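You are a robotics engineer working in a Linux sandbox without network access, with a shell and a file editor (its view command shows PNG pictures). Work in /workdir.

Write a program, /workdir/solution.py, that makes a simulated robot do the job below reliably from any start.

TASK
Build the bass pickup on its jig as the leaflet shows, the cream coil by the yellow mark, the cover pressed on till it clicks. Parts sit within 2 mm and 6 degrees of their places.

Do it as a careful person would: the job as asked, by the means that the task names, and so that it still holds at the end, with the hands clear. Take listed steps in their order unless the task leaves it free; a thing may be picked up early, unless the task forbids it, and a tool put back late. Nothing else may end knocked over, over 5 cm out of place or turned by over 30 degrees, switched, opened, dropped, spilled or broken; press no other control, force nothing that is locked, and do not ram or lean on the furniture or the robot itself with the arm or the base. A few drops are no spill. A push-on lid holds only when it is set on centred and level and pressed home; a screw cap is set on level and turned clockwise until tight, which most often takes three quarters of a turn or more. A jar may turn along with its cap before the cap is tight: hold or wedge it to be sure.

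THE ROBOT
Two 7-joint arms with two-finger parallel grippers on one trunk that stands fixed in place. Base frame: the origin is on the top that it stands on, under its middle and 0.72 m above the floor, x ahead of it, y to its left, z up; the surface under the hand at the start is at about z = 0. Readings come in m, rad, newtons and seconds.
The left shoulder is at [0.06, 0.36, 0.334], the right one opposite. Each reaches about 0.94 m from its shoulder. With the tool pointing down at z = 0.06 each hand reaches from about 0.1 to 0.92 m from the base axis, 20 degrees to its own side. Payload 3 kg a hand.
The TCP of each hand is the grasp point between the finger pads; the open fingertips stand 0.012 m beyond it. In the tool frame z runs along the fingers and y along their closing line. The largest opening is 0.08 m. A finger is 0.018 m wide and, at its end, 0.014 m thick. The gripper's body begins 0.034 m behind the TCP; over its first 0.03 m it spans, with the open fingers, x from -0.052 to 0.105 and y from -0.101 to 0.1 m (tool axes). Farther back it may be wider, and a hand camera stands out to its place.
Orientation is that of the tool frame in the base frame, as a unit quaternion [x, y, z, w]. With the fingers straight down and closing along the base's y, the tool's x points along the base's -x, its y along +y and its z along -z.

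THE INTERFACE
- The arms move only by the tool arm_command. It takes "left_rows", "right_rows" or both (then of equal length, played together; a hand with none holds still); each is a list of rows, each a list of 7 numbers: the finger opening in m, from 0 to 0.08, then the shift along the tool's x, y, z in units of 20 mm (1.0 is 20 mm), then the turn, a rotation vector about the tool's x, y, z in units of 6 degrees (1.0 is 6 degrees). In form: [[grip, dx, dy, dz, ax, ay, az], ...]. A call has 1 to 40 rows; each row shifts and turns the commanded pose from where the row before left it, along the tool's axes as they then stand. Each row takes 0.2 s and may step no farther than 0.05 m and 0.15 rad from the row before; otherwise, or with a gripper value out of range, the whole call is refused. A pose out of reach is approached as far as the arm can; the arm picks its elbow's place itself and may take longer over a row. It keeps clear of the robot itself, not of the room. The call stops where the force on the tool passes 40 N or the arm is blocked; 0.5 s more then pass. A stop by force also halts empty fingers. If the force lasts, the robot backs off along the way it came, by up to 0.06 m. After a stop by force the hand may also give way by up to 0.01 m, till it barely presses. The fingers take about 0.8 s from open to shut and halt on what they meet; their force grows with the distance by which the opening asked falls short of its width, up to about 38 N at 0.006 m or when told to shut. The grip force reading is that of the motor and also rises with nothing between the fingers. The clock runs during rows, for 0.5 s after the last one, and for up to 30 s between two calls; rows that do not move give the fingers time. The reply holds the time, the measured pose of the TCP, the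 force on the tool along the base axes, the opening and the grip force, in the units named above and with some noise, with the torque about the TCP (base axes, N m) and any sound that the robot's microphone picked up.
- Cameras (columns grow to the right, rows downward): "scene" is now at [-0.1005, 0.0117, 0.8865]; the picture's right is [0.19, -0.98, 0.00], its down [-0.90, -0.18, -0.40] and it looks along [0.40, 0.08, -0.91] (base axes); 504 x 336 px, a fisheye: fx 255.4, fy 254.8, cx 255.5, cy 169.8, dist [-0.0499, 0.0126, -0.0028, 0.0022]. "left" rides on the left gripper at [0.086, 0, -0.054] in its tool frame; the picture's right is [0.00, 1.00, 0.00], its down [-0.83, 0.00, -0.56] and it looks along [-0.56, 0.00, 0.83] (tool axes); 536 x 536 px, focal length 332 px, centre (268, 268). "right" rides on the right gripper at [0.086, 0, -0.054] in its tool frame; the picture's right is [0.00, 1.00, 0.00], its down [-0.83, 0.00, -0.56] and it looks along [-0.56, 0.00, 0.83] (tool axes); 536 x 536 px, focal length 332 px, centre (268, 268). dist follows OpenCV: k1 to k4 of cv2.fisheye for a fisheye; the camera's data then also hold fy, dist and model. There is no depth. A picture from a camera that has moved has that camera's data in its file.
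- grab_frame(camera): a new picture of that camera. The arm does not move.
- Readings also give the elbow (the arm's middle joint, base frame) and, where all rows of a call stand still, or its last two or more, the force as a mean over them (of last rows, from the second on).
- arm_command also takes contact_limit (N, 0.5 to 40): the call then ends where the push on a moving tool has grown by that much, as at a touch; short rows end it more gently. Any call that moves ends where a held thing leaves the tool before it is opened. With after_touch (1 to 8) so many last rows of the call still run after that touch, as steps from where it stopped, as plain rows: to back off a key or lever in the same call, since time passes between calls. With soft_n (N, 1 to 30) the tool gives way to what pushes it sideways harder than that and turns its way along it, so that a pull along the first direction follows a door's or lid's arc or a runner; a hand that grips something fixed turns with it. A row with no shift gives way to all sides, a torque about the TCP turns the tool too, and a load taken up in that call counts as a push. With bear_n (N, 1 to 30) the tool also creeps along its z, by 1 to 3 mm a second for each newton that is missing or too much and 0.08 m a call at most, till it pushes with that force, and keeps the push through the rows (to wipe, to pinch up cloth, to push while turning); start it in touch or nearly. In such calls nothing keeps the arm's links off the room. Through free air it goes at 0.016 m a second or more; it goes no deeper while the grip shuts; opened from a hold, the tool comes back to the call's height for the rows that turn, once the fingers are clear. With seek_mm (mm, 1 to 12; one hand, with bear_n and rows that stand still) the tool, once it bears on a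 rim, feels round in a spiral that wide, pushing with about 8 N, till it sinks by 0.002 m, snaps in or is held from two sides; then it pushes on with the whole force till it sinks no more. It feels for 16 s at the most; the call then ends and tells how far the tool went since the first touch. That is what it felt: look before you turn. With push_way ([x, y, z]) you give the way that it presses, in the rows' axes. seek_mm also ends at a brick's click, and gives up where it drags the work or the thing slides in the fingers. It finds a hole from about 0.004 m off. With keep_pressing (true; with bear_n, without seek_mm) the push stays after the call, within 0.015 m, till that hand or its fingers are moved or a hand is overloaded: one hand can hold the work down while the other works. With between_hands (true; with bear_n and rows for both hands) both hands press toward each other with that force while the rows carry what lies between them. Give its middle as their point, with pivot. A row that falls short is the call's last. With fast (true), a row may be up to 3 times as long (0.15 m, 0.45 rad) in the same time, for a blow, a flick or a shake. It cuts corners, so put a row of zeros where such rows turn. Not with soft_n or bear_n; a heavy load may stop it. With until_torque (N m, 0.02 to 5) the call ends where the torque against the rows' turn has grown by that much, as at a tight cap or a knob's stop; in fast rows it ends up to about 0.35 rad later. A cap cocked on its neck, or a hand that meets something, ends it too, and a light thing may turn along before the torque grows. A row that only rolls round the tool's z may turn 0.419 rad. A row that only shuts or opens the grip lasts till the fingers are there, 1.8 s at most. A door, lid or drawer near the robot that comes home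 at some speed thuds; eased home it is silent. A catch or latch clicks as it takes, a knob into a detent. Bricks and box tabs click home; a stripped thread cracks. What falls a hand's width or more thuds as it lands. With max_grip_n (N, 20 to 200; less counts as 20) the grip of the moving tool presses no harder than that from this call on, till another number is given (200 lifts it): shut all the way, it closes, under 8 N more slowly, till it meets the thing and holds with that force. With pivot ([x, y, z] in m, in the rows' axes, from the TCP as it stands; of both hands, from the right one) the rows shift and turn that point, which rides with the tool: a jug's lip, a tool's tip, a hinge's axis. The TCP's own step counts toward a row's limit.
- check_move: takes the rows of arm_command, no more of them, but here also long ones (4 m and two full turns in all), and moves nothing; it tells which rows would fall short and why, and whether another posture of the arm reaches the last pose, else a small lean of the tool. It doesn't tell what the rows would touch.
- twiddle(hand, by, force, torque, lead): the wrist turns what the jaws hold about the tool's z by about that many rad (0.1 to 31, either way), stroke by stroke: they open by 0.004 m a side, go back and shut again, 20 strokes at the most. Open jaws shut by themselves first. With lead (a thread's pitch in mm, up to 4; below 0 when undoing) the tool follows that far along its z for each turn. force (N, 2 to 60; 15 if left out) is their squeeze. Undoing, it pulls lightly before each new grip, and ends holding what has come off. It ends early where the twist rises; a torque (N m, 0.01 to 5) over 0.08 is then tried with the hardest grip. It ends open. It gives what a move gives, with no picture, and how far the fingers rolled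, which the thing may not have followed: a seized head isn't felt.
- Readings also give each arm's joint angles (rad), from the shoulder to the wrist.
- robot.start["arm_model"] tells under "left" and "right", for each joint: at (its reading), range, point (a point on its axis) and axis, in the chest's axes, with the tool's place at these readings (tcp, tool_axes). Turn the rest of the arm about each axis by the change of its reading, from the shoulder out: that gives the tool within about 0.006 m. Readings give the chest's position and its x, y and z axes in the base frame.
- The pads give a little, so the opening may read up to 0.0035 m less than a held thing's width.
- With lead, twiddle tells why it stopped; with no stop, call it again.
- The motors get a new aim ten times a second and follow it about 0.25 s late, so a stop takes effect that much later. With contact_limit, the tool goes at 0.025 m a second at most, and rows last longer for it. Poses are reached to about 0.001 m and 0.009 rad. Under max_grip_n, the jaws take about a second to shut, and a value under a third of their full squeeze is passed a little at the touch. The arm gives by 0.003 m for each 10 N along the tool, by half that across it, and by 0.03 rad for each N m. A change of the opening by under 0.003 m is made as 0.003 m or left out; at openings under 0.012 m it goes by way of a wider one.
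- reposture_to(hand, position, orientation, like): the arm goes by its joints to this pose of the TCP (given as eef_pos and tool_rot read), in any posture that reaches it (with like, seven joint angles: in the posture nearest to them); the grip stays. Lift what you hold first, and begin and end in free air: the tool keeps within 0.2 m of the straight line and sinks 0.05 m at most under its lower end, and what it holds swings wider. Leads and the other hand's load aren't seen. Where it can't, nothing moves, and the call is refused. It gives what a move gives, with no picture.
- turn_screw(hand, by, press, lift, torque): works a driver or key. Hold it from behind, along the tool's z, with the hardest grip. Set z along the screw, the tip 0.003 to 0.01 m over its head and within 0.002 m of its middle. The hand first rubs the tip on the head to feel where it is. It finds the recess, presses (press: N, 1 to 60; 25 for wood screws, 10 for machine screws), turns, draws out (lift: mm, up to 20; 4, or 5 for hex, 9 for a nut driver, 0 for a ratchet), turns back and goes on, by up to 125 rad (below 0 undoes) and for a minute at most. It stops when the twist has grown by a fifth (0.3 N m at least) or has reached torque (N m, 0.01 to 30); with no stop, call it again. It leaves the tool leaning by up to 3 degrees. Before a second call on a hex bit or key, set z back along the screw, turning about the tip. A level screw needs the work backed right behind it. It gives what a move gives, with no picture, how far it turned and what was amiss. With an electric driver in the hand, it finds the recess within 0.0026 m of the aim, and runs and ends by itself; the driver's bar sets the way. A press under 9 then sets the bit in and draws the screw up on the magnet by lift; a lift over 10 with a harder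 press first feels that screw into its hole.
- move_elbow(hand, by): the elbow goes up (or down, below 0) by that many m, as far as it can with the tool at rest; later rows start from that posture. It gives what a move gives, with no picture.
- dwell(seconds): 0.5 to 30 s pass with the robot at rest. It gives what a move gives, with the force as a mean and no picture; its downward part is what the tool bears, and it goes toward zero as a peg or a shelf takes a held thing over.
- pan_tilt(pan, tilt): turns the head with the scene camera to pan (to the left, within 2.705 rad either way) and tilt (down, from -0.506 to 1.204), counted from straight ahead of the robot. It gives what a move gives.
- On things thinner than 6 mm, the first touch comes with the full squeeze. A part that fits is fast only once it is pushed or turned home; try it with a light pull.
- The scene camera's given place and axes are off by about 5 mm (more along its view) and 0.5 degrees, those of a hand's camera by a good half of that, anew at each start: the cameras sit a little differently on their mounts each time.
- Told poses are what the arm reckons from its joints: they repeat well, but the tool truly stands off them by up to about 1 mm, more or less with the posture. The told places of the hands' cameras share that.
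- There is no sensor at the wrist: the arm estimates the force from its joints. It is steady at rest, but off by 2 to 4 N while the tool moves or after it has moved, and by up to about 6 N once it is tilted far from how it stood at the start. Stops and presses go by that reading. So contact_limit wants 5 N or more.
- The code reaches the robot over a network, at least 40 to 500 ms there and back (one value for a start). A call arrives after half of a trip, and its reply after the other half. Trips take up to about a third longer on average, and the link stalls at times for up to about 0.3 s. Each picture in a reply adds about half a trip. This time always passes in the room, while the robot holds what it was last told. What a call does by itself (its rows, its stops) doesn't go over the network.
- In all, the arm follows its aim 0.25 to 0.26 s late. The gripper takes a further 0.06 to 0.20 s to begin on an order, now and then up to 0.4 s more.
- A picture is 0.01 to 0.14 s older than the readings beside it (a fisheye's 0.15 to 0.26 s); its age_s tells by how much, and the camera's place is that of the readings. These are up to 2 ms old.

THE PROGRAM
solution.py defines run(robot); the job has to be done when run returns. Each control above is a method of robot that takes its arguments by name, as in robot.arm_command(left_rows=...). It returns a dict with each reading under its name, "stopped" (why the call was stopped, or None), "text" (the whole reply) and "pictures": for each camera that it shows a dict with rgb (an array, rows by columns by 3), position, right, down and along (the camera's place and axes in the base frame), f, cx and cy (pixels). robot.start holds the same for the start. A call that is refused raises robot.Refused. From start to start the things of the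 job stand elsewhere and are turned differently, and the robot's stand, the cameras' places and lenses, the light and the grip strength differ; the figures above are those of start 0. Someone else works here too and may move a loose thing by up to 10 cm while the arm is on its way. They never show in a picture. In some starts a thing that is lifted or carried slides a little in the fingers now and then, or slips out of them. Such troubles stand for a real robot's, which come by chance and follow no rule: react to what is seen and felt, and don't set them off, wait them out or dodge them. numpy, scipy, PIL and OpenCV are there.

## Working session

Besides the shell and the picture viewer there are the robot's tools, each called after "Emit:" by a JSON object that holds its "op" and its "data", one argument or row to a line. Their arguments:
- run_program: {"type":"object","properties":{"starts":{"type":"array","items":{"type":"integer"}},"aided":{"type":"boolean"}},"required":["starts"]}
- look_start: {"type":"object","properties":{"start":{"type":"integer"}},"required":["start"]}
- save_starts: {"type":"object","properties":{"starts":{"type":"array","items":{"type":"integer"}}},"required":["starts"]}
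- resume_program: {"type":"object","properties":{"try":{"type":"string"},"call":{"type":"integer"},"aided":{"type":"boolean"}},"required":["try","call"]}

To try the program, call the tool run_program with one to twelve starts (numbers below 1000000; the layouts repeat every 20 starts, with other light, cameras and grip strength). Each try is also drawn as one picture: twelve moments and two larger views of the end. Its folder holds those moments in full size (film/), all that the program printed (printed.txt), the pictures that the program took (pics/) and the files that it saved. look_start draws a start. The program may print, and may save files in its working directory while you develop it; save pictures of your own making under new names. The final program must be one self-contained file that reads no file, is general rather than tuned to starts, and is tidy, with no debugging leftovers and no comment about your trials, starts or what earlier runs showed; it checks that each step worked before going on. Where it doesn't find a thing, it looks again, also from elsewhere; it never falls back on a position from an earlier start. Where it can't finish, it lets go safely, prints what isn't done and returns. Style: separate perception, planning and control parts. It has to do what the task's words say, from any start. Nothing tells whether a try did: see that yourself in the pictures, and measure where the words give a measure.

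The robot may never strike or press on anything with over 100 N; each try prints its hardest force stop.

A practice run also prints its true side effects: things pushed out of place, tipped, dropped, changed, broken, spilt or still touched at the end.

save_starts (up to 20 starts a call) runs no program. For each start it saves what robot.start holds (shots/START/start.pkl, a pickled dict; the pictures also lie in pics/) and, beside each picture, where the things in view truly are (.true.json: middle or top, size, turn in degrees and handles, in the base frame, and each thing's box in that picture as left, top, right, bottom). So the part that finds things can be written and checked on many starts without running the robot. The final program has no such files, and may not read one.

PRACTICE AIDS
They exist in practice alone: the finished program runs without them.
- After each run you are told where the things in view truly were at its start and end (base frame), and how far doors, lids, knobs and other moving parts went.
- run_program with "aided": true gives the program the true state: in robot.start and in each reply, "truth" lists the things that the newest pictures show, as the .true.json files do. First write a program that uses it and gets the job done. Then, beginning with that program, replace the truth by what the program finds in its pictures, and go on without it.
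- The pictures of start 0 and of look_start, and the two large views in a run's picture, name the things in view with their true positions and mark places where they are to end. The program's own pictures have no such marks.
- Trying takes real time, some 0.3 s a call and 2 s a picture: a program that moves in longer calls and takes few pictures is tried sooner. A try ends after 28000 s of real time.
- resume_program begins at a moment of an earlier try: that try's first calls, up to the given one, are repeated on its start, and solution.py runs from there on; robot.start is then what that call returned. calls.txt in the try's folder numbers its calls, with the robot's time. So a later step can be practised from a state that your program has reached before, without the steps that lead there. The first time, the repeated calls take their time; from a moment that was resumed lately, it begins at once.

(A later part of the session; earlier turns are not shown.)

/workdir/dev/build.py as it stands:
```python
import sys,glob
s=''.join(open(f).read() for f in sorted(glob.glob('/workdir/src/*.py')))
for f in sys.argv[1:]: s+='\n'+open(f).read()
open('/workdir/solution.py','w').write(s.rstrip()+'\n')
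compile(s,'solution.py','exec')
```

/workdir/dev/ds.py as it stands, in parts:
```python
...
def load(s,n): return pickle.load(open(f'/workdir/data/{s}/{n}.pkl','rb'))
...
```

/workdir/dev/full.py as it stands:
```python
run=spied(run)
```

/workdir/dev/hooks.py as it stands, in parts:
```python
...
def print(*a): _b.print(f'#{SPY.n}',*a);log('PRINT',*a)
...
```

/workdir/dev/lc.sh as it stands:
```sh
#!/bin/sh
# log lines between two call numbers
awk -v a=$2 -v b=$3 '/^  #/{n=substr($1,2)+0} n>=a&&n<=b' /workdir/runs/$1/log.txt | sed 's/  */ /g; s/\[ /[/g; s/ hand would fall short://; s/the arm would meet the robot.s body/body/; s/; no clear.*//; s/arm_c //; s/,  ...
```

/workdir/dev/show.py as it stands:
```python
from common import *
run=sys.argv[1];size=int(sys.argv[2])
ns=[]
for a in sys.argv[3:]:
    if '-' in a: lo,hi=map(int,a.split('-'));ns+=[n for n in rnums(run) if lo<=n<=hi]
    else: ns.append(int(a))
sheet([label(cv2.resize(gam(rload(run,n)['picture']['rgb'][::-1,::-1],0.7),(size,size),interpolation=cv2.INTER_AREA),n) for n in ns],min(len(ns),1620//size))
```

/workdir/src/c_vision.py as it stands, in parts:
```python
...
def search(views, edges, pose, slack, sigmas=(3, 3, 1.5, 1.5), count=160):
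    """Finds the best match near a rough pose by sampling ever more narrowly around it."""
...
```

Emit:
{"op": "run_program", "data": {
  "starts": [17,7,16,11,13,15,18],
  "aided": true
}}

```text
start 17: the program ran to its end; ended at 884 s after 576 calls; force stops 0; side effects: none; picture: runs/024_start17/film.png
truly, at the start (base frame, m): pickup base plate middle [0.252, 0.302, 0.02], turned -75.0 degrees; ferrite bar middle [0.281, 0.19, 0.019], turned -75.0 degrees; cream coil middle [0.352, 0.307, 0.015], turned 12.0 degrees; red coil middle [0.396, 0.242, 0.015], turned 67.0 degrees; pickup cover middle [0.225, -0.304, 0.019], turned 120.0 degrees; boom microphone middle [0.48, -0.17, 0.287], turned 90.0 degrees; pedal leaflet middle [0.604, -0.02, 0.133], turned -90.0 degrees; pickup jig middle [0.29, 0.02, 0.027], turned -90.0 degrees; pole board middle [0.27, -0.215, 0.008], turned -90.0 degrees; coil board middle [0.305, 0.259, 0.008], turned -75.0 degrees; pickup leaflet middle [0.604, 0.405, 0.133], turned -90.0 degrees
truly, at the end (base frame, m): cream coil middle [0.277, 0.02, 0.035], turned 90.0 degrees; silver pole piece middle [0.277, 0.048, 0.033], turned 135.0 degrees; silver pole piece middle [0.278, -0.009, 0.033], turned 154.0 degrees; silver pole piece middle [0.278, 0.01, 0.033], turned -171.0 degrees; silver pole piece middle [0.278, 0.029, 0.033], turned 135.0 degrees; red coil middle [0.302, 0.019, 0.035], turned 90.0 degrees; gold pole piece middle [0.302, 0.029, 0.033], turned 81.0 degrees; gold pole piece middle [0.302, 0.048, 0.033], turned -154.0 degrees; gold pole piece middle [0.302, 0.01, 0.033], turned -87.0 degrees; gold pole piece middle [0.302, -0.009, 0.033], turned 66.0 degrees; pickup cover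 middle [0.29, 0.02, 0.032], turned -90.0 degrees; pickup jig middle [0.29, 0.02, 0.027], turned -90.0 degrees; pole board middle [0.27, -0.215, 0.008], turned -90.0 degrees; coil board middle [0.305, 0.259, 0.008], turned -75.0 degrees; boom microphone middle [0.48, -0.17, 0.287], turned 90.0 degrees; pedal leaflet middle [0.604, -0.02, 0.133], turned -90.0 degrees
#512 Setback: the left arm was stopped on its way.
#518 The cover is not on its seat.
#576 The pickup is built.

start 7: the program ran to its end; ended at 878 s after 553 calls; force stops 0; side effects: none; picture: runs/024_start7/film.png
truly, at the start (base frame, m): pickup base plate middle [0.265, 0.375, 0.02], turned -90.0 degrees; ferrite bar middle [0.265, 0.26, 0.019], turned -90.0 degrees; cream coil middle [0.35, 0.378, 0.015], turned -90.0 degrees; silver pole piece middle [0.357, -0.061, 0.005], turned -71.0 degrees; red coil middle [0.376, 0.18, 0.007], turned -171.0 degrees; pickup cover middle [0.244, -0.254, 0.019], turned -141.0 degrees; boom microphone middle [0.48, -0.12, 0.287], turned 90.0 degrees; pedal leaflet middle [0.604, 0.03, 0.133], turned -90.0 degrees; pickup jig middle [0.29, 0.07, 0.027], turned -90.0 degrees; coil board middle [0.305, 0.32, 0.008], turned -90.0 degrees; pickup leaflet middle [0.604, 0.455, 0.133], turned -90.0 degrees; pole board middle [0.27, -0.165, 0.008], turned -90.0 degrees
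truly, at the end (base frame, m): cream coil middle [0.278, 0.07, 0.035], turned -90.0 degrees; silver pole piece middle [0.278, 0.042, 0.033], turned -64.0 degrees; silver pole piece middle [0.278, 0.08, 0.033], turned 171.0 degrees; silver pole piece middle [0.278, 0.061, 0.033], turned 27.0 degrees; silver pole piece middle [0.278, 0.099, 0.033], turned -89.0 degrees; red coil middle [0.302, 0.07, 0.035], turned -90.0 degrees; gold pole piece middle [0.303, 0.099, 0.033], turned -146.0 degrees; gold pole piece middle [0.302, 0.06, 0.033], turned 174.0 degrees; gold pole piece middle [0.303, 0.08, 0.033], turned 44.0 degrees; gold pole piece middle [0.303, 0.042, 0.033], turned -63.0 degrees; pickup cover middle [0.29, 0.07, 0.032], turned -90.0 degrees; pickup jig middle [0.29, 0.07, 0.027], turned -90.0 degrees; pole board middle [0.27, -0.165, 0.008], turned -90.0 degrees; boom microphone middle [0.48, -0.12, 0.287], turned 90.0 degrees; coil board middle [0.305, 0.32, 0.008], turned -90.0 degrees; pedal leaflet middle [0.604, 0.03, 0.133], turned -90.0 degrees
#107 Setback: the base plate slipped out of the fingers.
#107 The base plate is not on its seat.
#345 Setback: the silver pole piece slipped out of the fingers.
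#345 The silver pole piece is not on its seat.
#553 The pickup is built.

start 16: the program ran to its end; ended at 858 s after 574 calls; force stops 0; side effects: none; picture: runs/024_start16/film.png
truly, at the start (base frame, m): pickup base plate middle [0.232, 0.325, 0.02], turned -85.0 degrees; ferrite bar middle [0.241, 0.211, 0.019], turned -85.0 degrees; cream coil middle [0.317, 0.335, 0.015], turned -85.0 degrees; red coil middle [0.347, 0.142, 0.012], turned 43.0 degrees; gold pole piece middle [0.292, -0.172, 0.011], turned 76.0 degrees; gold pole piece middle [0.292, -0.215, 0.011], turned 125.0 degrees; pickup cover middle [0.22, -0.297, 0.019], turned 0.0 degrees; boom microphone middle [0.43, -0.17, 0.287], turned 90.0 degrees; pedal leaflet middle [0.554, -0.02, 0.133], turned -90.0 degrees; pole board middle [0.22, -0.215, 0.008], turned -90.0 degrees; pickup jig middle [0.24, 0.02, 0.027], turned -90.0 degrees
truly, at the end (base frame, m): cream coil middle [0.228, 0.02, 0.035], turned -90.0 degrees; silver pole piece middle [0.228, 0.011, 0.033], turned -106.0 degrees; silver pole piece middle [0.228, 0.03, 0.033], turned -18.0 degrees; silver pole piece middle [0.227, -0.008, 0.033], turned -82.0 degrees; silver pole piece middle [0.227, 0.049, 0.033], turned 92.0 degrees; red coil middle [0.252, 0.02, 0.035], turned 91.0 degrees; gold pole piece middle [0.253, 0.03, 0.033], turned 76.0 degrees; gold pole piece middle [0.253, 0.01, 0.033], turned 124.0 degrees; gold pole piece middle [0.252, -0.009, 0.033], turned 98.0 degrees; gold pole piece middle [0.252, 0.048, 0.033], turned -94.0 degrees; pickup cover middle [0.24, 0.02, 0.032], turned 90.0 degrees; pickup jig middle [0.24, 0.02, 0.027], turned -90.0 degrees; pole board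 middle [0.22, -0.215, 0.008], turned -90.0 degrees; boom microphone middle [0.43, -0.17, 0.287], turned 90.0 degrees; coil board middle [0.276, 0.274, 0.008], turned -85.0 degrees; pedal leaflet middle [0.554, -0.02, 0.133], turned -90.0 degrees
#574 The pickup is built.

start 11: the program ran to its end; ended at 692 s after 454 calls; force stops 0; side effects: none; picture: runs/024_start11/film.png
truly, at the start (base frame, m): pickup base plate middle [0.226, 0.292, 0.02], turned -83.0 degrees; ferrite bar middle [0.239, 0.178, 0.019], turned -83.0 degrees; cream coil middle [0.31, 0.305, 0.015], turned -83.0 degrees; red coil middle [0.346, 0.16, 0.015], turned -69.0 degrees; pickup cover middle [0.253, -0.314, 0.019], turned 41.0 degrees; boom microphone middle [0.43, -0.17, 0.287], turned 90.0 degrees; pedal leaflet middle [0.554, -0.02, 0.133], turned -90.0 degrees; pickup jig middle [0.24, 0.02, 0.027], turned -90.0 degrees; coil board middle [0.272, 0.242, 0.008], turned -83.0 degrees; pole board middle [0.22, -0.215, 0.008], turned -90.0 degrees
truly, at the end (base frame, m): cream coil middle [0.228, 0.02, 0.035], turned -90.0 degrees; silver pole piece middle [0.228, 0.03, 0.033], turned 9.0 degrees; silver pole piece middle [0.228, 0.048, 0.033], turned 27.0 degrees; silver pole piece middle [0.228, 0.011, 0.033], turned -135.0 degrees; silver pole piece middle [0.228, -0.008, 0.033], turned 135.0 degrees; red coil middle [0.253, 0.02, 0.035], turned -90.0 degrees; gold pole piece middle [0.253, 0.029, 0.033], turned 151.0 degrees; gold pole piece middle [0.252, -0.008, 0.033], turned -14.0 degrees; gold pole piece middle [0.252, 0.01, 0.033], turned -89.0 degrees; gold pole piece middle [0.252, 0.048, 0.033], turned 165.0 degrees; pickup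 cover middle [0.24, 0.02, 0.032], turned 90.0 degrees; pickup jig middle [0.24, 0.02, 0.027], turned -90.0 degrees; coil board middle [0.272, 0.242, 0.008], turned -83.0 degrees; pole board middle [0.22, -0.215, 0.008], turned -90.0 degrees; boom microphone middle [0.43, -0.17, 0.287], turned 90.0 degrees; pedal leaflet middle [0.554, -0.02, 0.133], turned -90.0 degrees
#454 The pickup is built.

start 13: the program ran to its end; ended at 835 s after 493 calls; force stops 0; side effects: none; picture: runs/024_start13/film.png
truly, at the start (base frame, m): pickup base plate middle [0.265, 0.275, 0.02], turned -90.0 degrees; ferrite bar middle [0.265, 0.16, 0.019], turned -90.0 degrees; cream coil middle [0.325, 0.289, 0.015], turned 103.0 degrees; red coil middle [0.364, 0.098, 0.014], turned -42.0 degrees; pickup cover middle [0.27, -0.347, 0.019], turned 0.0 degrees; pedal leaflet middle [0.604, -0.07, 0.133], turned -90.0 degrees; boom microphone middle [0.48, -0.22, 0.287], turned 90.0 degrees; pickup jig middle [0.29, -0.03, 0.027], turned -90.0 degrees; coil board middle [0.305, 0.22, 0.008], turned -90.0 degrees; pickup leaflet middle [0.604, 0.355, 0.133], turned -90.0 degrees; pole board middle [0.27, -0.265, 0.008], turned -90.0 degrees
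truly, at the end (base frame, m): cream coil middle [0.277, -0.03, 0.035], turned 90.0 degrees; silver pole piece middle [0.277, -0.002, 0.033], turned -53.0 degrees; silver pole piece middle [0.278, -0.02, 0.033], turned 171.0 degrees; silver pole piece middle [0.278, -0.059, 0.033], turned 129.0 degrees; silver pole piece middle [0.278, -0.04, 0.033], turned 179.0 degrees; red coil middle [0.302, -0.03, 0.035], turned -90.0 degrees; gold pole piece middle [0.302, -0.021, 0.033], turned -4.0 degrees; gold pole piece middle [0.302, -0.002, 0.033], turned 23.0 degrees; gold pole piece middle [0.302, -0.04, 0.033], turned -135.0 degrees; gold pole piece middle [0.302, -0.059, 0.033], turned -89.0 degrees; pickup cover middle [0.29, -0.031, 0.032], turned 90.0 degrees; pickup jig middle [0.29, -0.03, 0.027], turned -90.0 degrees; pole board middle [0.27, -0.265, 0.008], turned -90.0 degrees; boom microphone middle [0.48, -0.22, 0.287], turned 90.0 degrees; coil board middle [0.305, 0.22, 0.008], turned -90.0 degrees; pedal leaflet middle [0.604, -0.07, 0.133], turned -90.0 degrees
#493 The pickup is built.

start 15: the program ran to its end; ended at 759 s after 503 calls; force stops 0; side effects: none; picture: runs/024_start15/film.png
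truly, at the start (base frame, m): pickup base plate middle [0.274, 0.263, 0.02], turned -90.0 degrees; ferrite bar middle [0.273, 0.148, 0.019], turned -90.0 degrees; cream coil middle [0.367, 0.224, 0.015], turned -78.0 degrees; silver pole piece middle [0.326, -0.231, 0.019], turned 159.0 degrees; silver pole piece middle [0.316, -0.259, 0.019], turned 120.0 degrees; red coil middle [0.401, 0.122, 0.014], turned 161.0 degrees; gold pole piece middle [0.34, -0.182, 0.011], turned -151.0 degrees; gold pole piece middle [0.293, -0.239, 0.019], turned -90.0 degrees; gold pole piece middle [0.256, -0.296, 0.019], turned -67.0 degrees; pickup cover middle [0.298, -0.348, 0.019], turned 174.0 degrees; boom microphone middle [0.48, -0.22, 0.287], turned 90.0 degrees; pedal leaflet middle [0.604, -0.07, 0.133], turned -90.0 degrees; pickup jig middle [0.29, -0.03, 0.027], turned -90.0 degrees; pole board middle [0.27, -0.265, 0.008], turned -90.0 degrees; coil board middle [0.313, 0.207, 0.008], turned -90.0 degrees; pickup leaflet middle [0.604, 0.355, 0.133], turned -90.0 degrees
truly, at the end (base frame, m): cream coil middle [0.278, -0.029, 0.035], turned -90.0 degrees; silver pole piece middle [0.278, -0.001, 0.033], turned 63.0 degrees; silver pole piece middle [0.278, -0.039, 0.033], turned -171.0 degrees; silver pole piece middle [0.278, -0.02, 0.033], turned 120.0 degrees; silver pole piece middle [0.278, -0.058, 0.033], turned 79.0 degrees; red coil middle [0.302, -0.03, 0.035], turned 90.0 degrees; gold pole piece middle [0.302, -0.001, 0.033], turned 169.0 degrees; gold pole piece middle [0.302, -0.02, 0.033], turned -152.0 degrees; gold pole piece middle [0.302, -0.039, 0.033], turned -89.0 degrees; gold pole piece middle [0.302, -0.058, 0.033], turned -50.0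 degrees; pickup cover middle [0.29, -0.029, 0.032], turned 90.0 degrees; pickup jig middle [0.29, -0.029, 0.027], turned -90.0 degrees; pole board middle [0.27, -0.265, 0.008], turned -90.0 degrees; coil board middle [0.313, 0.207, 0.008], turned -90.0 degrees; boom microphone middle [0.48, -0.22, 0.287], turned 90.0 degrees; pedal leaflet middle [0.604, -0.07, 0.133], turned -90.0 degrees
#503 The pickup is built.

start 18: the program ran to its end; ended at 339 s after 186 calls; force stops 0; side effects: none; picture: runs/024_start18/film.png
truly, at the start (base frame, m): pickup base plate middle [0.26, 0.254, 0.02], turned -87.0 degrees; ferrite bar middle [0.266, 0.139, 0.019], turned -87.0 degrees; cream coil middle [0.395, 0.261, 0.013], turned 60.0 degrees; silver pole piece middle [0.287, -0.136, 0.011], turned -60.0 degrees; silver pole piece middle [0.331, -0.276, 0.019], turned -154.0 degrees; red coil middle [0.354, 0.168, 0.015], turned 11.0 degrees; gold pole piece middle [0.363, -0.216, 0.011], turned -12.0 degrees; gold pole piece middle [0.364, -0.285, 0.011], turned -18.0 degrees; gold pole piece middle [0.293, -0.239, 0.019], turned -90.0 degrees; gold pole piece middle [0.316, -0.227, 0.019], turned -26.0 degrees; pickup cover middle [0.27, -0.347, 0.019], turned 0.0 degrees; boom microphone middle [0.48, -0.22, 0.287], turned 90.0 degrees; pedal leaflet middle [0.604, -0.07, 0.133], turned -90.0 degrees; pickup jig middle [0.29, -0.03, 0.027], turned -90.0 degrees; pole board middle [0.27, -0.265, 0.008], turned -90.0 degrees; coil board middle [0.303, 0.201, 0.008], turned -87.0 degrees
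truly, at the end (base frame, m): pickup base plate middle [0.291, -0.03, 0.024], turned -90.0 degrees; ferrite bar middle [0.291, -0.03, 0.025], turned -90.0 degrees; cream coil middle [0.499, 0.204, 0.012], turned 90.0 degrees; silver pole piece middle [0.287, -0.136, 0.011], turned -60.0 degrees; silver pole piece middle [0.331, -0.276, 0.019], turned -154.0 degrees; silver pole piece middle [0.201, -0.374, 0.011], turned -7.0 degrees; silver pole piece middle [0.209, -0.293, 0.019], turned 111.0 degrees; red coil middle [0.354, 0.168, 0.015], turned 11.0 degrees; gold pole piece middle [0.363, -0.216, 0.011], turned -12.0 degrees; gold pole piece middle [0.364, -0.285, 0.011], turned -18.0 degrees; gold pole piece middle [0.293, -0.239, 0.019], turned -90.0 degrees; gold pole piece middle [0.316, -0.227, 0.019], turned -26.0 degrees; pickup cover middle [0.27, -0.347, 0.019], turned 0.0 degrees; pickup leaflet middle [0.604, 0.355, 0.133], turned -90.0 degrees; coil board middle [0.303, 0.201, 0.008], turned -87.0 degrees; pickup jig middle [0.29, -0.03, 0.027], turned -90.0 degrees
#168 Setback: the cream coil slipped out of the fingers.
#168 The cream coil is not on its seat.
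#185 Setback: the hands can't get at the cream coil.
#185 Setback: the hands can't get at the cream coil.
#185 Setback: the hands can't get at the cream coil.
#185 Setback: the hands can't get at the cream coil.
#185 Setback: the hands can't get at the cream coil.
#185 Setback: the hands can't get at the cream coil.
#185 Setback: the hands can't get at the cream coil.
#185 Setback: the hands can't get at the cream coil.
#185 Setback: the hands can't get at the cream coil.
#185 Stopped: the cream coil could not be fitted.
#186 Not done: cream coil, red coil, silver pole piece, silver pole piece, silver pole piece, silver pole piece, gold pole piece, gold pole piece, gold pole piece, gold pole piece, cover.
```

```bash
cd /workdir; dev/lc.sh 024_start18 156 186 190; echo; dev/lc.sh 024_start17 500 520 250
```

```text
 #156 r t=264.6 [290.6 -49.9 75.5] F [0.9 1.1 0.5] gap 0.0 29.8 q [0.45 0.16 0.42 2.75 -0.28 0.26 -0.44]
 #157 r t=269.1 [291. -49.5 40.3] F [0.0 -0.7 2.6] gap 0.0 30.1 {'cl': 8.0} q [0.57 0.29 0.25 2.71 -0.47 0.17 -0.29]
===== cream coil [0. -12. 28.]
 #158 r t=270.9 [290.6 -50.3 97. ] F [0.0 -0.2 1.2] gap 0.0 29.9 q [0.4 0.07 0.51 2.77 -0.13 0.32 -0.55]
 #160 r t=274.2 [401.2 262.7 95.5] F [0.38 1.29 1.77] gap 38.2 0.1 q [0.76 0.89 0.37 1.38 -0.16 1.03 0.06]
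GRASP right cream coil [393.6 261.1 6.3] s0.66 err [-0.2 0.1 -0.3] yaw 0.5 tilt 10.8/11 to the jig cost 0.3 open 37.5 pitch 0 hold [0. 0. 14.] head 60
SECOND True 0.8 [-0.16 -0.42 -0.61 -0.08 -0.82 0.24] err [-0. -0.3 -0.9] yaw 0.6 tilt 10.3/11
 #163 r t=278.5 [401.3 260.3 48.1] F [1.2 0.8 0.3] gap 38.2 0.1 {'cl': 8.0} q [0.76 0.96 0.36 1.4 -0.17 0.92 0.04]
SECOND True 0.69 [0.25 -0.07 -0.29 -0.03 -0.17 -0.03] err [0.1 -0.1 -1.3] yaw 0.5 tilt 10.2/11
 #166 r t=282.8 [396.4 260.3 18.9] F [1.0 0.6 1.3] gap 38.2 0.0 {'cl': 8.0} q [0.78 1.0 0.34 1.4 -0.18 0.88 0.06]
 #167 r t=284.5 [396.7 260.3 19.1] F [1.09 0.65 1.55] gap 22.7 42.0 q [0.78 1.0 0.34 1.4 -0.18 0.87 0.06]
 #168 r t=286.5 [395.7 260.6 95.3] F [0.3 0.7 1.4] gap 0.0 32.4 q [0.76 0.86 0.37 1.44 -0.15 0.97 0.07] stopped in row 5 (right hand): the held thing left the tool; the commanded pose is now
PRINT Setback: the cream coil slipped out of the fingers.
PRINT The cream coil is not on its seat.
SURVEY (array([0.3939 0.2608]) array([0.12 0.13]))
 #170 r t=288.9 [394.5 260.7 156.6] F [0.77 0.37 1.14] gap 79.6 0.0 q [0.85 0.83 0.36 1.29 -0.37 1.27 -0.3]
 #174 r t=294.3 [394. 261. 157.1] F [-0.84 0.45 0.76] gap 79.6 0.0 q [0.88 0.75 0.21 1.42 0.04 1.09 1.02]
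 #178 r t=300.8 [394.2 260.8 156.6] F [0.8 1.0 1.7] gap 79.6 0.0 q [0.75 0.75 0.48 1.5 -0.62 1.06 -1.16]
 #179 r t=302.7 [393.8 260.2 157.3] F [0.07 0.81 0.52] gap 79.6 0.1 q [0.65 0.72 0.56 1.61 -0.71 0.92 -1.61]
 #183 r t=306.9 [433.6 301.3 157.2] F [-0.27 0.79 0.84] gap 79.6 0.2 q [0.55 0.9 0.7 1.43 -0.78 0.87 -2.46]
STOCK pole b[270 -265 0]t0s0.70 coil b[304 201 0]t0s0.61 cover[270 -346 8]t0s0.58 red co[354 167 8]t0s0.75 cream [494 202 10]t88s0.73 silver[287 -136 11]t0s1.26 silver[209 -293 19]t0s0.99 si
PRINT Setback: the hands can't get at the cream coil.
PRINT Setback: the hands can't get at the cream coil.
PRINT Setback: the hands can't get at the cream coil.
PRINT Setback: the hands can't get at the cream coil.
PRINT Setback: the hands can't get at the cream coil.
PRINT Setback: the hands can't get at the cream coil.
PRINT Setback: the hands can't get at the cream coil.
PRINT Setback: the hands can't get at the cream coil.
PRINT Setback: the hands can't get at the cream coil.
PRINT Stopped: the cream coil could not be fitted.
 #186 r t=339.3 [433.4 301.7 169.3] F [0.1 0.7 1.4] gap 79.6 0.1 q [0.54 0.88 0.71 1.43 -0.76 0.88 -2.47]
PRINT Not done: cream coil red coil silver pole piece silver pole piece silver pole piece silver pole piece gold pole piece gold pole piece gold pole piece gold pole piece cover.
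cpu 152.60470488 calls 186

 #500 repos r t=751.4 [353.8 -785.1 226.7] F [0.8 -0.5 1.5] gap 79.9 0.1 q [0.44 -0.21 -1.46 2.5 -0.02 0.4 0.02]
 #501 repos l t=754.6 [384.6 359.6 120. ] F [1.5 1.2 1.1] gap 20.1 0.0 q [0.02 -0.17 -0.02 2.96 -0.02 0.35 0.02]
 #502 repos l t=756.8 [290.3 124.9 120. ] F [0.0 0.1 0.4] gap 20.1 0.0 q [0.77 -0.16 0.03 2.95 0.02 0.36 -0.09]
 #504 l t=760.5 [257.8 -332.3 99.9] F [0.93 1.78 -0.02] gap 67.7 0.0 q [1.16 1.03 0.2 1.04 -0.1 1.36 0.29]
GRASP left cover [225.4 -304.1 8.1] s0.61 err [0.4 -0.1 0.6] yaw 0.4 tilt 0.1/0 to the jig cost 13.7 open 68.0 pitch 16 hold [-38. 0. 22.] head -60
SECOND True 0.64 [0.43 -0.22 0.01 -0. 0. -0.1 ] err [0.4 0.4 0.6] yaw 0.3 tilt 0.1/0
 #507 l t=764.5 [245.3 -336.3 60.4] F [-0.3 1.1 0.0] gap 67.7 0.0 {'cl': 8.0} q [1.18 1.1 0.19 1.0 -0.11 1.32 0.3]
SECOND True 0.62 [0.18 0.13 0.11 -0. 0. 0.06] err [0.2 0.5 0.7] yaw 0.4 tilt 0.1/0
 #510 l t=771.0 [244.3 -336.2 36. ] F [1.0 -0.8 -0.5] gap 67.7 0.0 {'cl': 8.0} q [0.75 1.71 1.59 0.91 -1.54 1.74 0.62]
 #511 l t=772.7 [244.1 -336.2 36.2] F [0.84 -0.47 -0.47] gap 53.0 44.7 q [0.74 1.71 1.59 0.92 -1.53 1.73 0.62]
 #512 l t=773.6 [244.1 -336.2 36.2] F [0.7 -0.4 -0.8] gap 53.0 44.6 q [0.74 1.71 1.59 0.92 -1.53 1.73 0.62] left hand out of reach approached as far as the arm can: row 1 (row 1: body; short by 0.01 m and 0.0 rad)
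PRINT Setback: the left arm was stopped on its way.
LAYDOWN
 #513 l t=775.3 [258.4 -331.1 94.8] F [-0.4 0.1 -1.8] gap 53.0 45.1 q [0.7 1.53 1.44 0.97 -1.3 1.71 0.62]
 #515 l t=778.3 [199.7 0. 73.8] F [0.3 0.8 1.5] gap 53.0 45.3 q [-0.51 1.29 1.34 2.56 -1.33 1.1 1.92]
 #516 l t=782.2 [199.8 0.1 27.7] F [0.3 0.3 2.9] gap 53.0 45.3 {'cl': 8.0} q [-0.45 1.32 1.21 2.52 -1.43 1.04 1.93]
 #517 l t=783.6 [199.9 0.1 27.8] F [0.23 0.43 3.04] gap 65.3 0.1 q [-0.45 1.32 1.21 2.52 -1.43 1.04 1.93]
 #518 l t=785.1 [199.9 0.5 94.5] F [0.5 -0.7 -0.2] gap 65.3 0.0 q [-0.54 1.28 1.4 2.58 -1.28 1.13 1.91]
PRINT The cover is not on its seat.
SURVEY (array([0.1621 0. ]) array([0.12 0.13]))
 #520 l t=786.8 [162. 0.5 156.8] F [0.01 0.19 -0.11] gap 79.9 0.1 q [-0.55 1.24 1.61 2.66 -1.18 1.19 2.02]
```

```bash
cd /workdir && ls runs/024_start18/v01[6-8]*; python dev/show.py 024_start18 480 165 172 176 181 185
```

```text
runs/024_start18/v0162.pkl
runs/024_start18/v0165.pkl
runs/024_start18/v0172.pkl
runs/024_start18/v0176.pkl
runs/024_start18/v0181.pkl
runs/024_start18/v0185.pkl
```

View /tmp/m.png

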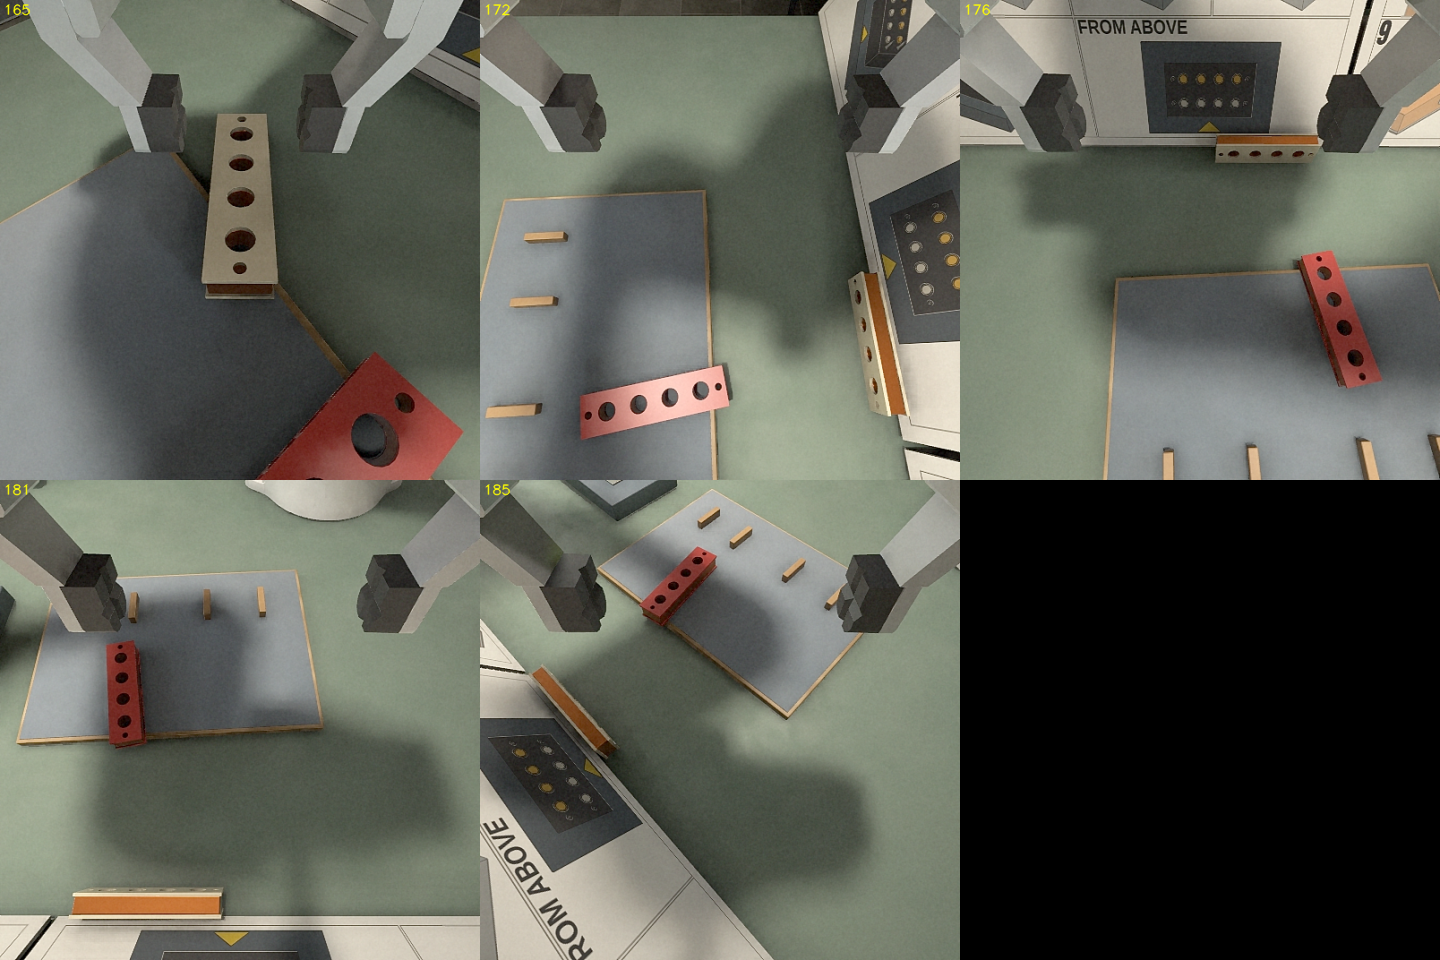

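View /workdir/runs/024_start18/film.png

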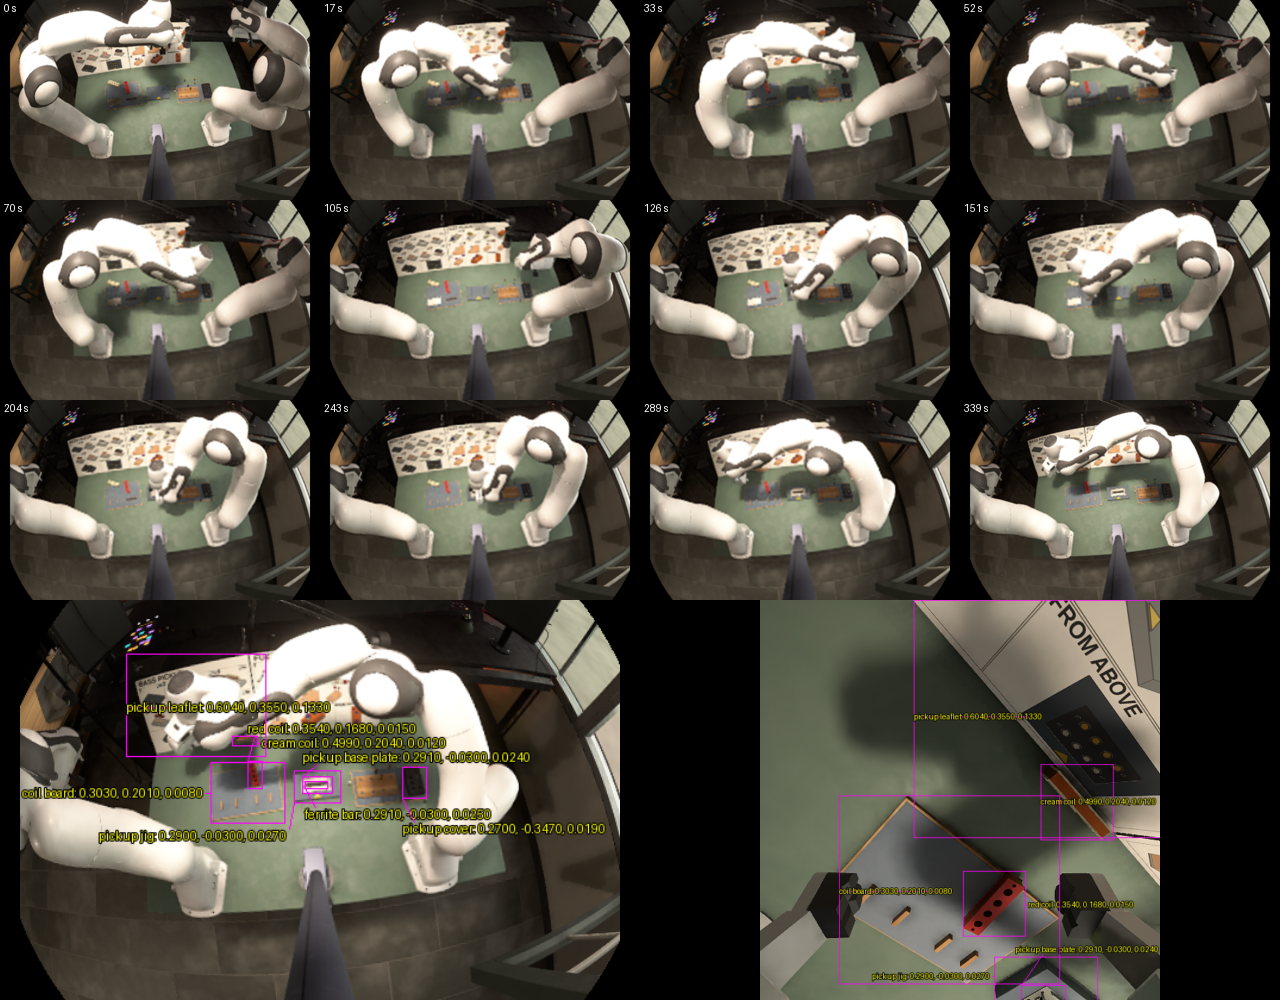

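```bash
cd /workdir && for f in runs/0*/log.txt; do if grep -q "slipped" $f && ! grep -q INJECT $f; then echo "== $f"; python - $f <<'E'
import sys,re
L=open(sys.argv[1]).read().splitlines()
for i,l in enumerate(L):
    if 'slipped out' in l:
        name=l.split('the ')[1][:6]
        prev=[x for x in L[:i] if ' t=' in x][-2:]
        print('  ',name,[re.search(r't=\S+ \[[^\]]*\]',p).group(0) for p in prev],re.findall(r'row \d+',prev[-1]))
        st=[x for x in L[i:] if x.startswith('STOCK')][:1]
        if st: print('     ->',re.findall(re.escape(name)+r'\[[^\]]*\]t\d+',st[0]))
E
fi; done
```

```text
== runs/014_start0/log.txt
   base p ['t=170.2 [268.3 328.8  28.8]', 't=171.8 [268.  328.6  93.6]'] ['row 4']
     -> ['base p[268, 337, 16]t0']
   silver ['t=1301.7 [ 179.9 -200.4   95. ]', 't=1304.6 [400.5 -90.9  72.9]'] ['row 9']
     -> ['silver[424, -74, 5]t90', 'silver[271, -47, 19]t0', 'silver[331, -69, 19]t0', 'silver[381, 0, 11]t0']
== runs/014_start3/log.txt
   red co ['t=259.3 [378.1 116.9  95. ]', 't=260.6 [356.6  74.8  94.2]'] ['row 4']
     -> ['red co[367, 93, 6]t15']
   silver ['t=488.8 [ 223.7 -293.3   32. ]', 't=490.1 [ 224.5 -293.5   95.1]'] ['row 4']
     -> ['silver[223, -294, 19]t0']
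== runs/015_start6/log.txt
   base p ['t=156.2 [265.  329.6  95.3]', 't=159.9 [399.4  -0.8  58.7]'] []
     -> []
== runs/021_start6/log.txt
   cream  ['t=290.4 [409.8   0.   13.5]', 't=292.1 [408.8  -0.1  94.2]'] ['row 5']
     -> ['cream [413, -41, 0]t0']
== runs/024_start18/log.txt
   cream  ['t=284.5 [396.7 260.3  19.1]', 't=286.5 [395.7 260.6  95.3]'] ['row 5']
     -> ['cream [494, 202, 10]t88']
== runs/024_start7/log.txt
   base p ['t=185.4 [264.1 383.8  28. ]', 't=187.0 [273.5 387.   94.4]'] ['row 4']
     -> ['base p[266, 377, 16]t0']
   silver ['t=564.7 [274.  -26.5 151.6]', 't=566.1 [274.2 -26.4 151.4]'] []
     -> ['silver[277, -34, 5]t90']
```

```bash
cd /workdir && cat src/a_geometry.py dev/resume.py
```

```text
"""Builds the bass pickup on its jig: base plate, ferrite bar, coils, pole pieces and cover."""
import contextlib
import copy
import itertools
from dataclasses import dataclass

import cv2
import numpy as np
from scipy import fft, ndimage, optimize
from scipy.spatial.transform import Rotation

MM = 0.001
UP = np.array([0.0, 0.0, 1.0])


class Setback(Exception):
    """Something went wrong that another attempt may put right."""


class Impasse(Exception):
    """The job can't go on."""


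# ======================================================================== geometry
# A pose is a 4 x 4 matrix. Lengths are in metres and angles in degrees.

def shift(x=0.0, y=0.0, z=0.0):
    pose = np.eye(4)
    pose[:3, 3] = x, y, z
    return pose


def turn(axis, degrees):
    pose = np.eye(4)
    i, j = {"x": (1, 2), "y": (2, 0), "z": (0, 1)}[axis]
    c, s = np.cos(np.radians(degrees)), np.sin(np.radians(degrees))
    pose[i, i], pose[i, j], pose[j, i], pose[j, j] = c, -s, s, c
    return pose


def nudge(step):
    """The pose for three shifts and a rotation vector."""
    pose = shift(*step[:3])
    pose[:3, :3] = cv2.Rodrigues(np.asarray(step[3:], float))[0]
    return pose


def step_of(pose):
    """The inverse of nudge."""
    return np.r_[pose[:3, 3], Rotation.from_matrix(pose[:3, :3]).as_rotvec()]


def inverse(pose):
    result = np.eye(4)
    result[:3, :3] = pose[:3, :3].T
    result[:3, 3] = -pose[:3, :3].T @ pose[:3, 3]
    return result


def carry(pose, points):
    return np.asarray(points) @ pose[:3, :3].T + pose[:3, 3]


def unit(vectors):
    return vectors / np.maximum(np.linalg.norm(vectors, axis=-1, keepdims=True), 1e-12)


def wrap(degrees, period=360.0):
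    return (degrees + period / 2) % period - period / 2


def yaw_of(pose):
    return np.degrees(np.arctan2(pose[1, 0], pose[0, 0]))


def tilt_of(pose):
    return np.degrees(np.arccos(np.clip(pose[2, 2], -1, 1)))


def distance(a, b):
    return np.linalg.norm(a[:3, 3] - b[:3, 3])


def angle(a, b):
    return np.degrees(np.arccos(np.clip((np.trace(a[:3, :3].T @ b[:3, :3]) - 1) / 2, -1, 1)))


def mismatch(a, b):
    """How far apart two poses put a point that lies 40 mm from their origin."""
    return np.hypot(distance(a, b), 0.04 * np.radians(angle(a, b)))


def tool_down(position, heading, pitch=0.0):
    """Fingers down and the camera facing along heading; pitch makes the camera look more steeply."""
    return shift(*position) @ turn("z", heading) @ turn("y", 180 + pitch)


def heading_of(tool):
    return np.degrees(np.arctan2(-tool[0, 1], tool[1, 1]))


def raised(pose, height):
    return shift(z=height) @ pose


def at_height(pose, height):
    return raised(pose, height - pose[2, 3])


def at_least(pose, height):
    return at_height(pose, max(height, pose[2, 3]))


def box(x, y, z):
    """A box between pairs of bounds in mm: the pose of its middle, with axes as long as its half edges."""
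    low, high = np.transpose([x, y, z]) * MM
    return shift(*(low + high) / 2) @ np.diag([*(high - low) / 2, 1.0])


def corners_of(block):
    return carry(block, list(itertools.product((-1, 1), repeat=3)))


def separation(first, second):
    """The gap between each of the first boxes and each of the second; below zero where they overlap."""
    a, b = np.broadcast_arrays(np.swapaxes(first[:, None, :3], -1, -2), np.swapaxes(second[None, :, :3], -1, -2))
    edges, between = np.concatenate([a[..., :3, :], b[..., :3, :]], -2), b[..., 3:, :] - a[..., 3:, :]
    crossed = np.cross(a[..., :3, None, :], b[..., None, :3, :]).reshape(*a.shape[:2], 9, 3)
    axes = np.swapaxes(unit(np.concatenate([edges, crossed + 1e-11], -2)), -1, -2)
    return (np.abs(between @ axes).sum(-2) - np.abs(edges @ axes).sum(-2)).max(-1)


"""python dev/resume.py RUN K LAST [extra.py]: builds a solution.py that goes on from step K up to step LAST (exclusive)"""
import sys,pickle,base64,os
run,k,last=sys.argv[1],int(sys.argv[2]),int(sys.argv[3])
raw=open(f'/workdir/runs/{run}/state{k}.pkl','rb').read()
open('/tmp/res.py','w').write(f'''
import base64 as _b64
def run(robot):
    st=_pk.loads(_b64.b64decode({base64.b64encode(raw)!r}))
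    P={{p.name:p for p in (*LOOKS,*POLES)}}
    def mk(c,d): o=c.__new__(c);o.__dict__.update(d);return o
    arms={{}}
    def init(self,r,side):
        a=st['arms'][side];self.__dict__.update(a['own']);self.robot=r;self.kinematics=mk(Kinematics,a['kin']);self.camera=CAMS[side]=mk(Camera,a['cam']);arms[side]=self
    Arm.__init__=init
    job=Job(robot);steps=leaflet();b=job.bench
    job.arm=arms[st['arm']];job.jig_seen_by={{arms[s]:a['jig'] for s,a in st['arms'].items()}}
    b.jig=Thing(JIG,st['jig']);b.backdrop=st['backdrop'];b.loose=[Thing(P[n],p,c) for n,p,c in st['loose']];b.done=steps[:st['k']];b.last_seen={{P[n]:v for n,v in st['last_seen'].items()}}
    job.begin=lambda:None
    try: job.build(steps[st['k']:{last}])
    except (Setback,Impasse) as e: print('Stopped',e)
    job.finish()
''')
os.system('cd /workdir && python dev/build.py dev/spy.py dev/hooks.py /tmp/res.py '+(' '.join(sys.argv[4:]) or 'dev/full.py'))
print('call',pickle.loads(raw)['call'])
```

```bash
cd /workdir && cat src/c_vision.py | sed -n 1,110p; python - <<'E'
import pickle
d=pickle.load(open('/workdir/runs/024_start18/v0176.pkl','rb'))
for t in d['truth']:
    if 'leaf' in t['name'] or 'cream' in t['name']: print(t)
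E
cat dev/show.py; ls dev
```

```text
# ======================================================================== perception: matching edges

def sample(image, pixels):
    """The image's values at fractional pixel positions (zero outside of it)."""
    flat = np.asarray(pixels, np.float32).reshape(-1, 2)
    padded = np.concatenate([flat, np.zeros((-len(flat) % 256, 2), np.float32)]).reshape(-1, 256, 2)
    values = cv2.remap(image, padded, None, cv2.INTER_LINEAR).reshape(len(padded) * 256, -1)
    return values[:len(flat)].reshape(*np.shape(pixels)[:-1], -1)


def blur(image, sigma):
    return cv2.GaussianBlur(image, (0, 0), sigma)


def gradients(image):
    return [cv2.Scharr(image, cv2.CV_32F, dx, 1 - dx, scale=1 / 32) for dx in (1, 0)]


def edge_field(gx, gy, floor):
    """Edge directions as doubled angles: of length one on a clear edge, near zero in noise."""
    xx, yy, xy = (gx * gx).sum(-1), (gy * gy).sum(-1), (gx * gy).sum(-1)
    strength = xx + yy
    total = 0.5 * strength + 0.5 * cv2.dilate(strength, np.ones((3, 3), np.uint8)) + floor
    return np.dstack([(xx - yy) / total, 2 * xy / total])


def tint(rgb):
    """Brightness, redness and yellowness on a logarithmic scale."""
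    red, green, blue = cv2.split(np.log(rgb + 10))
    return np.dstack([(red + green + blue) / 3, 3 * (red - green), red + green - 2 * blue])


def camera_pose(picture):
    pose = shift(*picture["position"])
    pose[:3, :3] = Rotation.from_matrix(np.column_stack([picture["right"], picture["down"], picture["along"]])).as_matrix()
    return pose


class Camera:
    """Where a hand camera is told to sit on its tool, the correction found for that, and how it shows grey."""

    def __init__(self, picture, tool):
        self.mount = inverse(tool) @ camera_pose(picture)
        self.correction = np.eye(4)
        self.grey = np.zeros(3, np.float32)
        self.calibrated = False


class View:
    """A hand camera's picture, prepared for matching edges."""

    def __init__(self, picture, camera, tool_position, gap):
        self.camera = camera
        self.tool = camera_pose(picture) @ inverse(camera.mount)
        self.tool[:3, 3] = tool_position
        self.focal, self.centre = picture["f"], np.array([picture["cx"], picture["cy"]]) - 0.5
        self.rgb = np.asarray(picture["rgb"], np.float32)
        tone = np.sqrt(blur(self.rgb, 0.7) + 6.0)
        red, green, blue = cv2.split(tone)
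        self.tone = np.dstack([tone.mean(-1), blur(red - green, 0.8), blur((red + green) / 2 - blue, 0.8)])
        self.gx, self.gy = gradients(self.tone)
        self.noise = float(np.median((self.gx ** 2 + self.gy ** 2).sum(-1)[::3, ::3])) + 2e-4
        self.tint = tint(blur(self.rgb, 0.9))
        self.free = np.zeros(self.rgb.shape[:2], np.float32)
        self.free[4:-24, 4:-4] = 1
        self._cover(self.tool @ fingers(gap))
        columns, rows = np.meshgrid(*(np.arange(n, dtype=np.float32) for n in self.rgb.shape[1::-1]))
        rays = unit(np.dstack([columns - self.centre[0], rows - self.centre[1], np.full_like(rows, self.focal)]))
        self.steep = rays @ self.pose[2, :3] < -0.55
        self._fields = {0: edge_field(self.gx, self.gy, 8 * self.noise) * self.free[..., None]}

    @property
    def pose(self):
        return self.tool @ self.camera.mount @ self.camera.correction

    def project(self, points):
        local = carry(inverse(self.pose), points)
        return local[..., :2] / np.maximum(local[..., 2:], 0.005) * self.focal + self.centre

    def unproject(self, pixel, heights):
        """The points at several heights that a pixel may show."""
        eye = self.pose
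        ray = eye[:3, :3] @ np.r_[pixel - self.centre, self.focal]
        return eye[:3, 3] + np.outer((heights - eye[2, 3]) / min(ray[2], -1.0), ray)

    def field(self, sigma):
        if sigma not in self._fields:
            self._fields[sigma] = blur(self._fields[0], sigma) * np.float32(np.hypot(1.0, sigma / 1.3))
        return self._fields[sigma]

    def without(self, boxes):
        """The same view, blind to what the boxes cover."""
        view = copy.copy(self)
        view._cover(boxes)
        return view

    def _cover(self, boxes):
        covered = np.zeros(self.free.shape, np.uint8)
        for block in boxes:
            pixels = np.clip(self.project(corners_of(block)), -4000, 4000)
            cv2.fillConvexPoly(covered, cv2.convexHull(np.round(pixels).astype(np.int32)), 1)
        self.free = self.free * (1 - cv2.dilate(covered, np.ones((7, 7), np.uint8)))


def outline(view, edges, poses):
    """For one pose or many: the edge samples' places, pixels, picture normals and visibility."""
    turned = np.swapaxes(poses[..., :3, :3], -1, -2)
    points, tangents = edges[:, :3] @ turned + poses[..., None, :3, 3], edges[:, 3:6] @ turned
    to_eye = unit(view.pose[:3, 3] - points)
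    facing = np.maximum((edges[:, 6:9] @ turned * to_eye).sum(-1), (edges[:, 9:12] @ turned * to_eye).sum(-1))
{'name': 'cream coil', 'centre': [0.499, 0.204, 0.012], 'size': [0.088, 0.023, 0.013], 'yaw': 90.0, 'tilt': 90, 'foot_top_z': [0.0, 0.023]}
{'name': 'pickup leaflet', 'centre': [0.604, 0.355, 0.133], 'size': [0.42, 0.193, 0.265], 'yaw': -90.0, 'tilt': 0, 'foot_top_z': [0.0, 0.265]}
from common import *
run=sys.argv[1];size=int(sys.argv[2])
ns=[]
for a in sys.argv[3:]:
    if '-' in a: lo,hi=map(int,a.split('-'));ns+=[n for n in rnums(run) if lo<=n<=hi]
    else: ns.append(int(a))
sheet([label(cv2.resize(gam(rload(run,n)['picture']['rgb'][::-1,::-1],0.7),(size,size),interpolation=cv2.INTER_AREA),n) for n in ns],min(len(ns),1620//size))
b.sh
build.py
calls.sh
collect_v0.py
collect_v1.py
common.py
ctl0.py
dims.py
ds.py
ed.py
endtruth.py
estat.py
full.py
hooks.py
inject.py
kin0.py
lc.sh
lg.sh
lg2.sh
lib0.py
mont.py
probe16.py
probe17.py
proto1.py
proto2.py
resume.py
show.py
spy.py
surveys.py
t1.py
t10.py
t11.py
t12.py
t13.py
t14.py
t15.py
t16.py
t17.py
t18.py
t19.py
t2.py
t20.py
t21.py
t22.py
t23.py
t24.py
t25.py
t26.py
t27.py
t28.py
t29.py
t3.py
t30.py
t31.py
t32.py
t33.py
t34.py
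t4.py
t5.py
t6.py
t7.py
t8.py
t9.py
util.py
```

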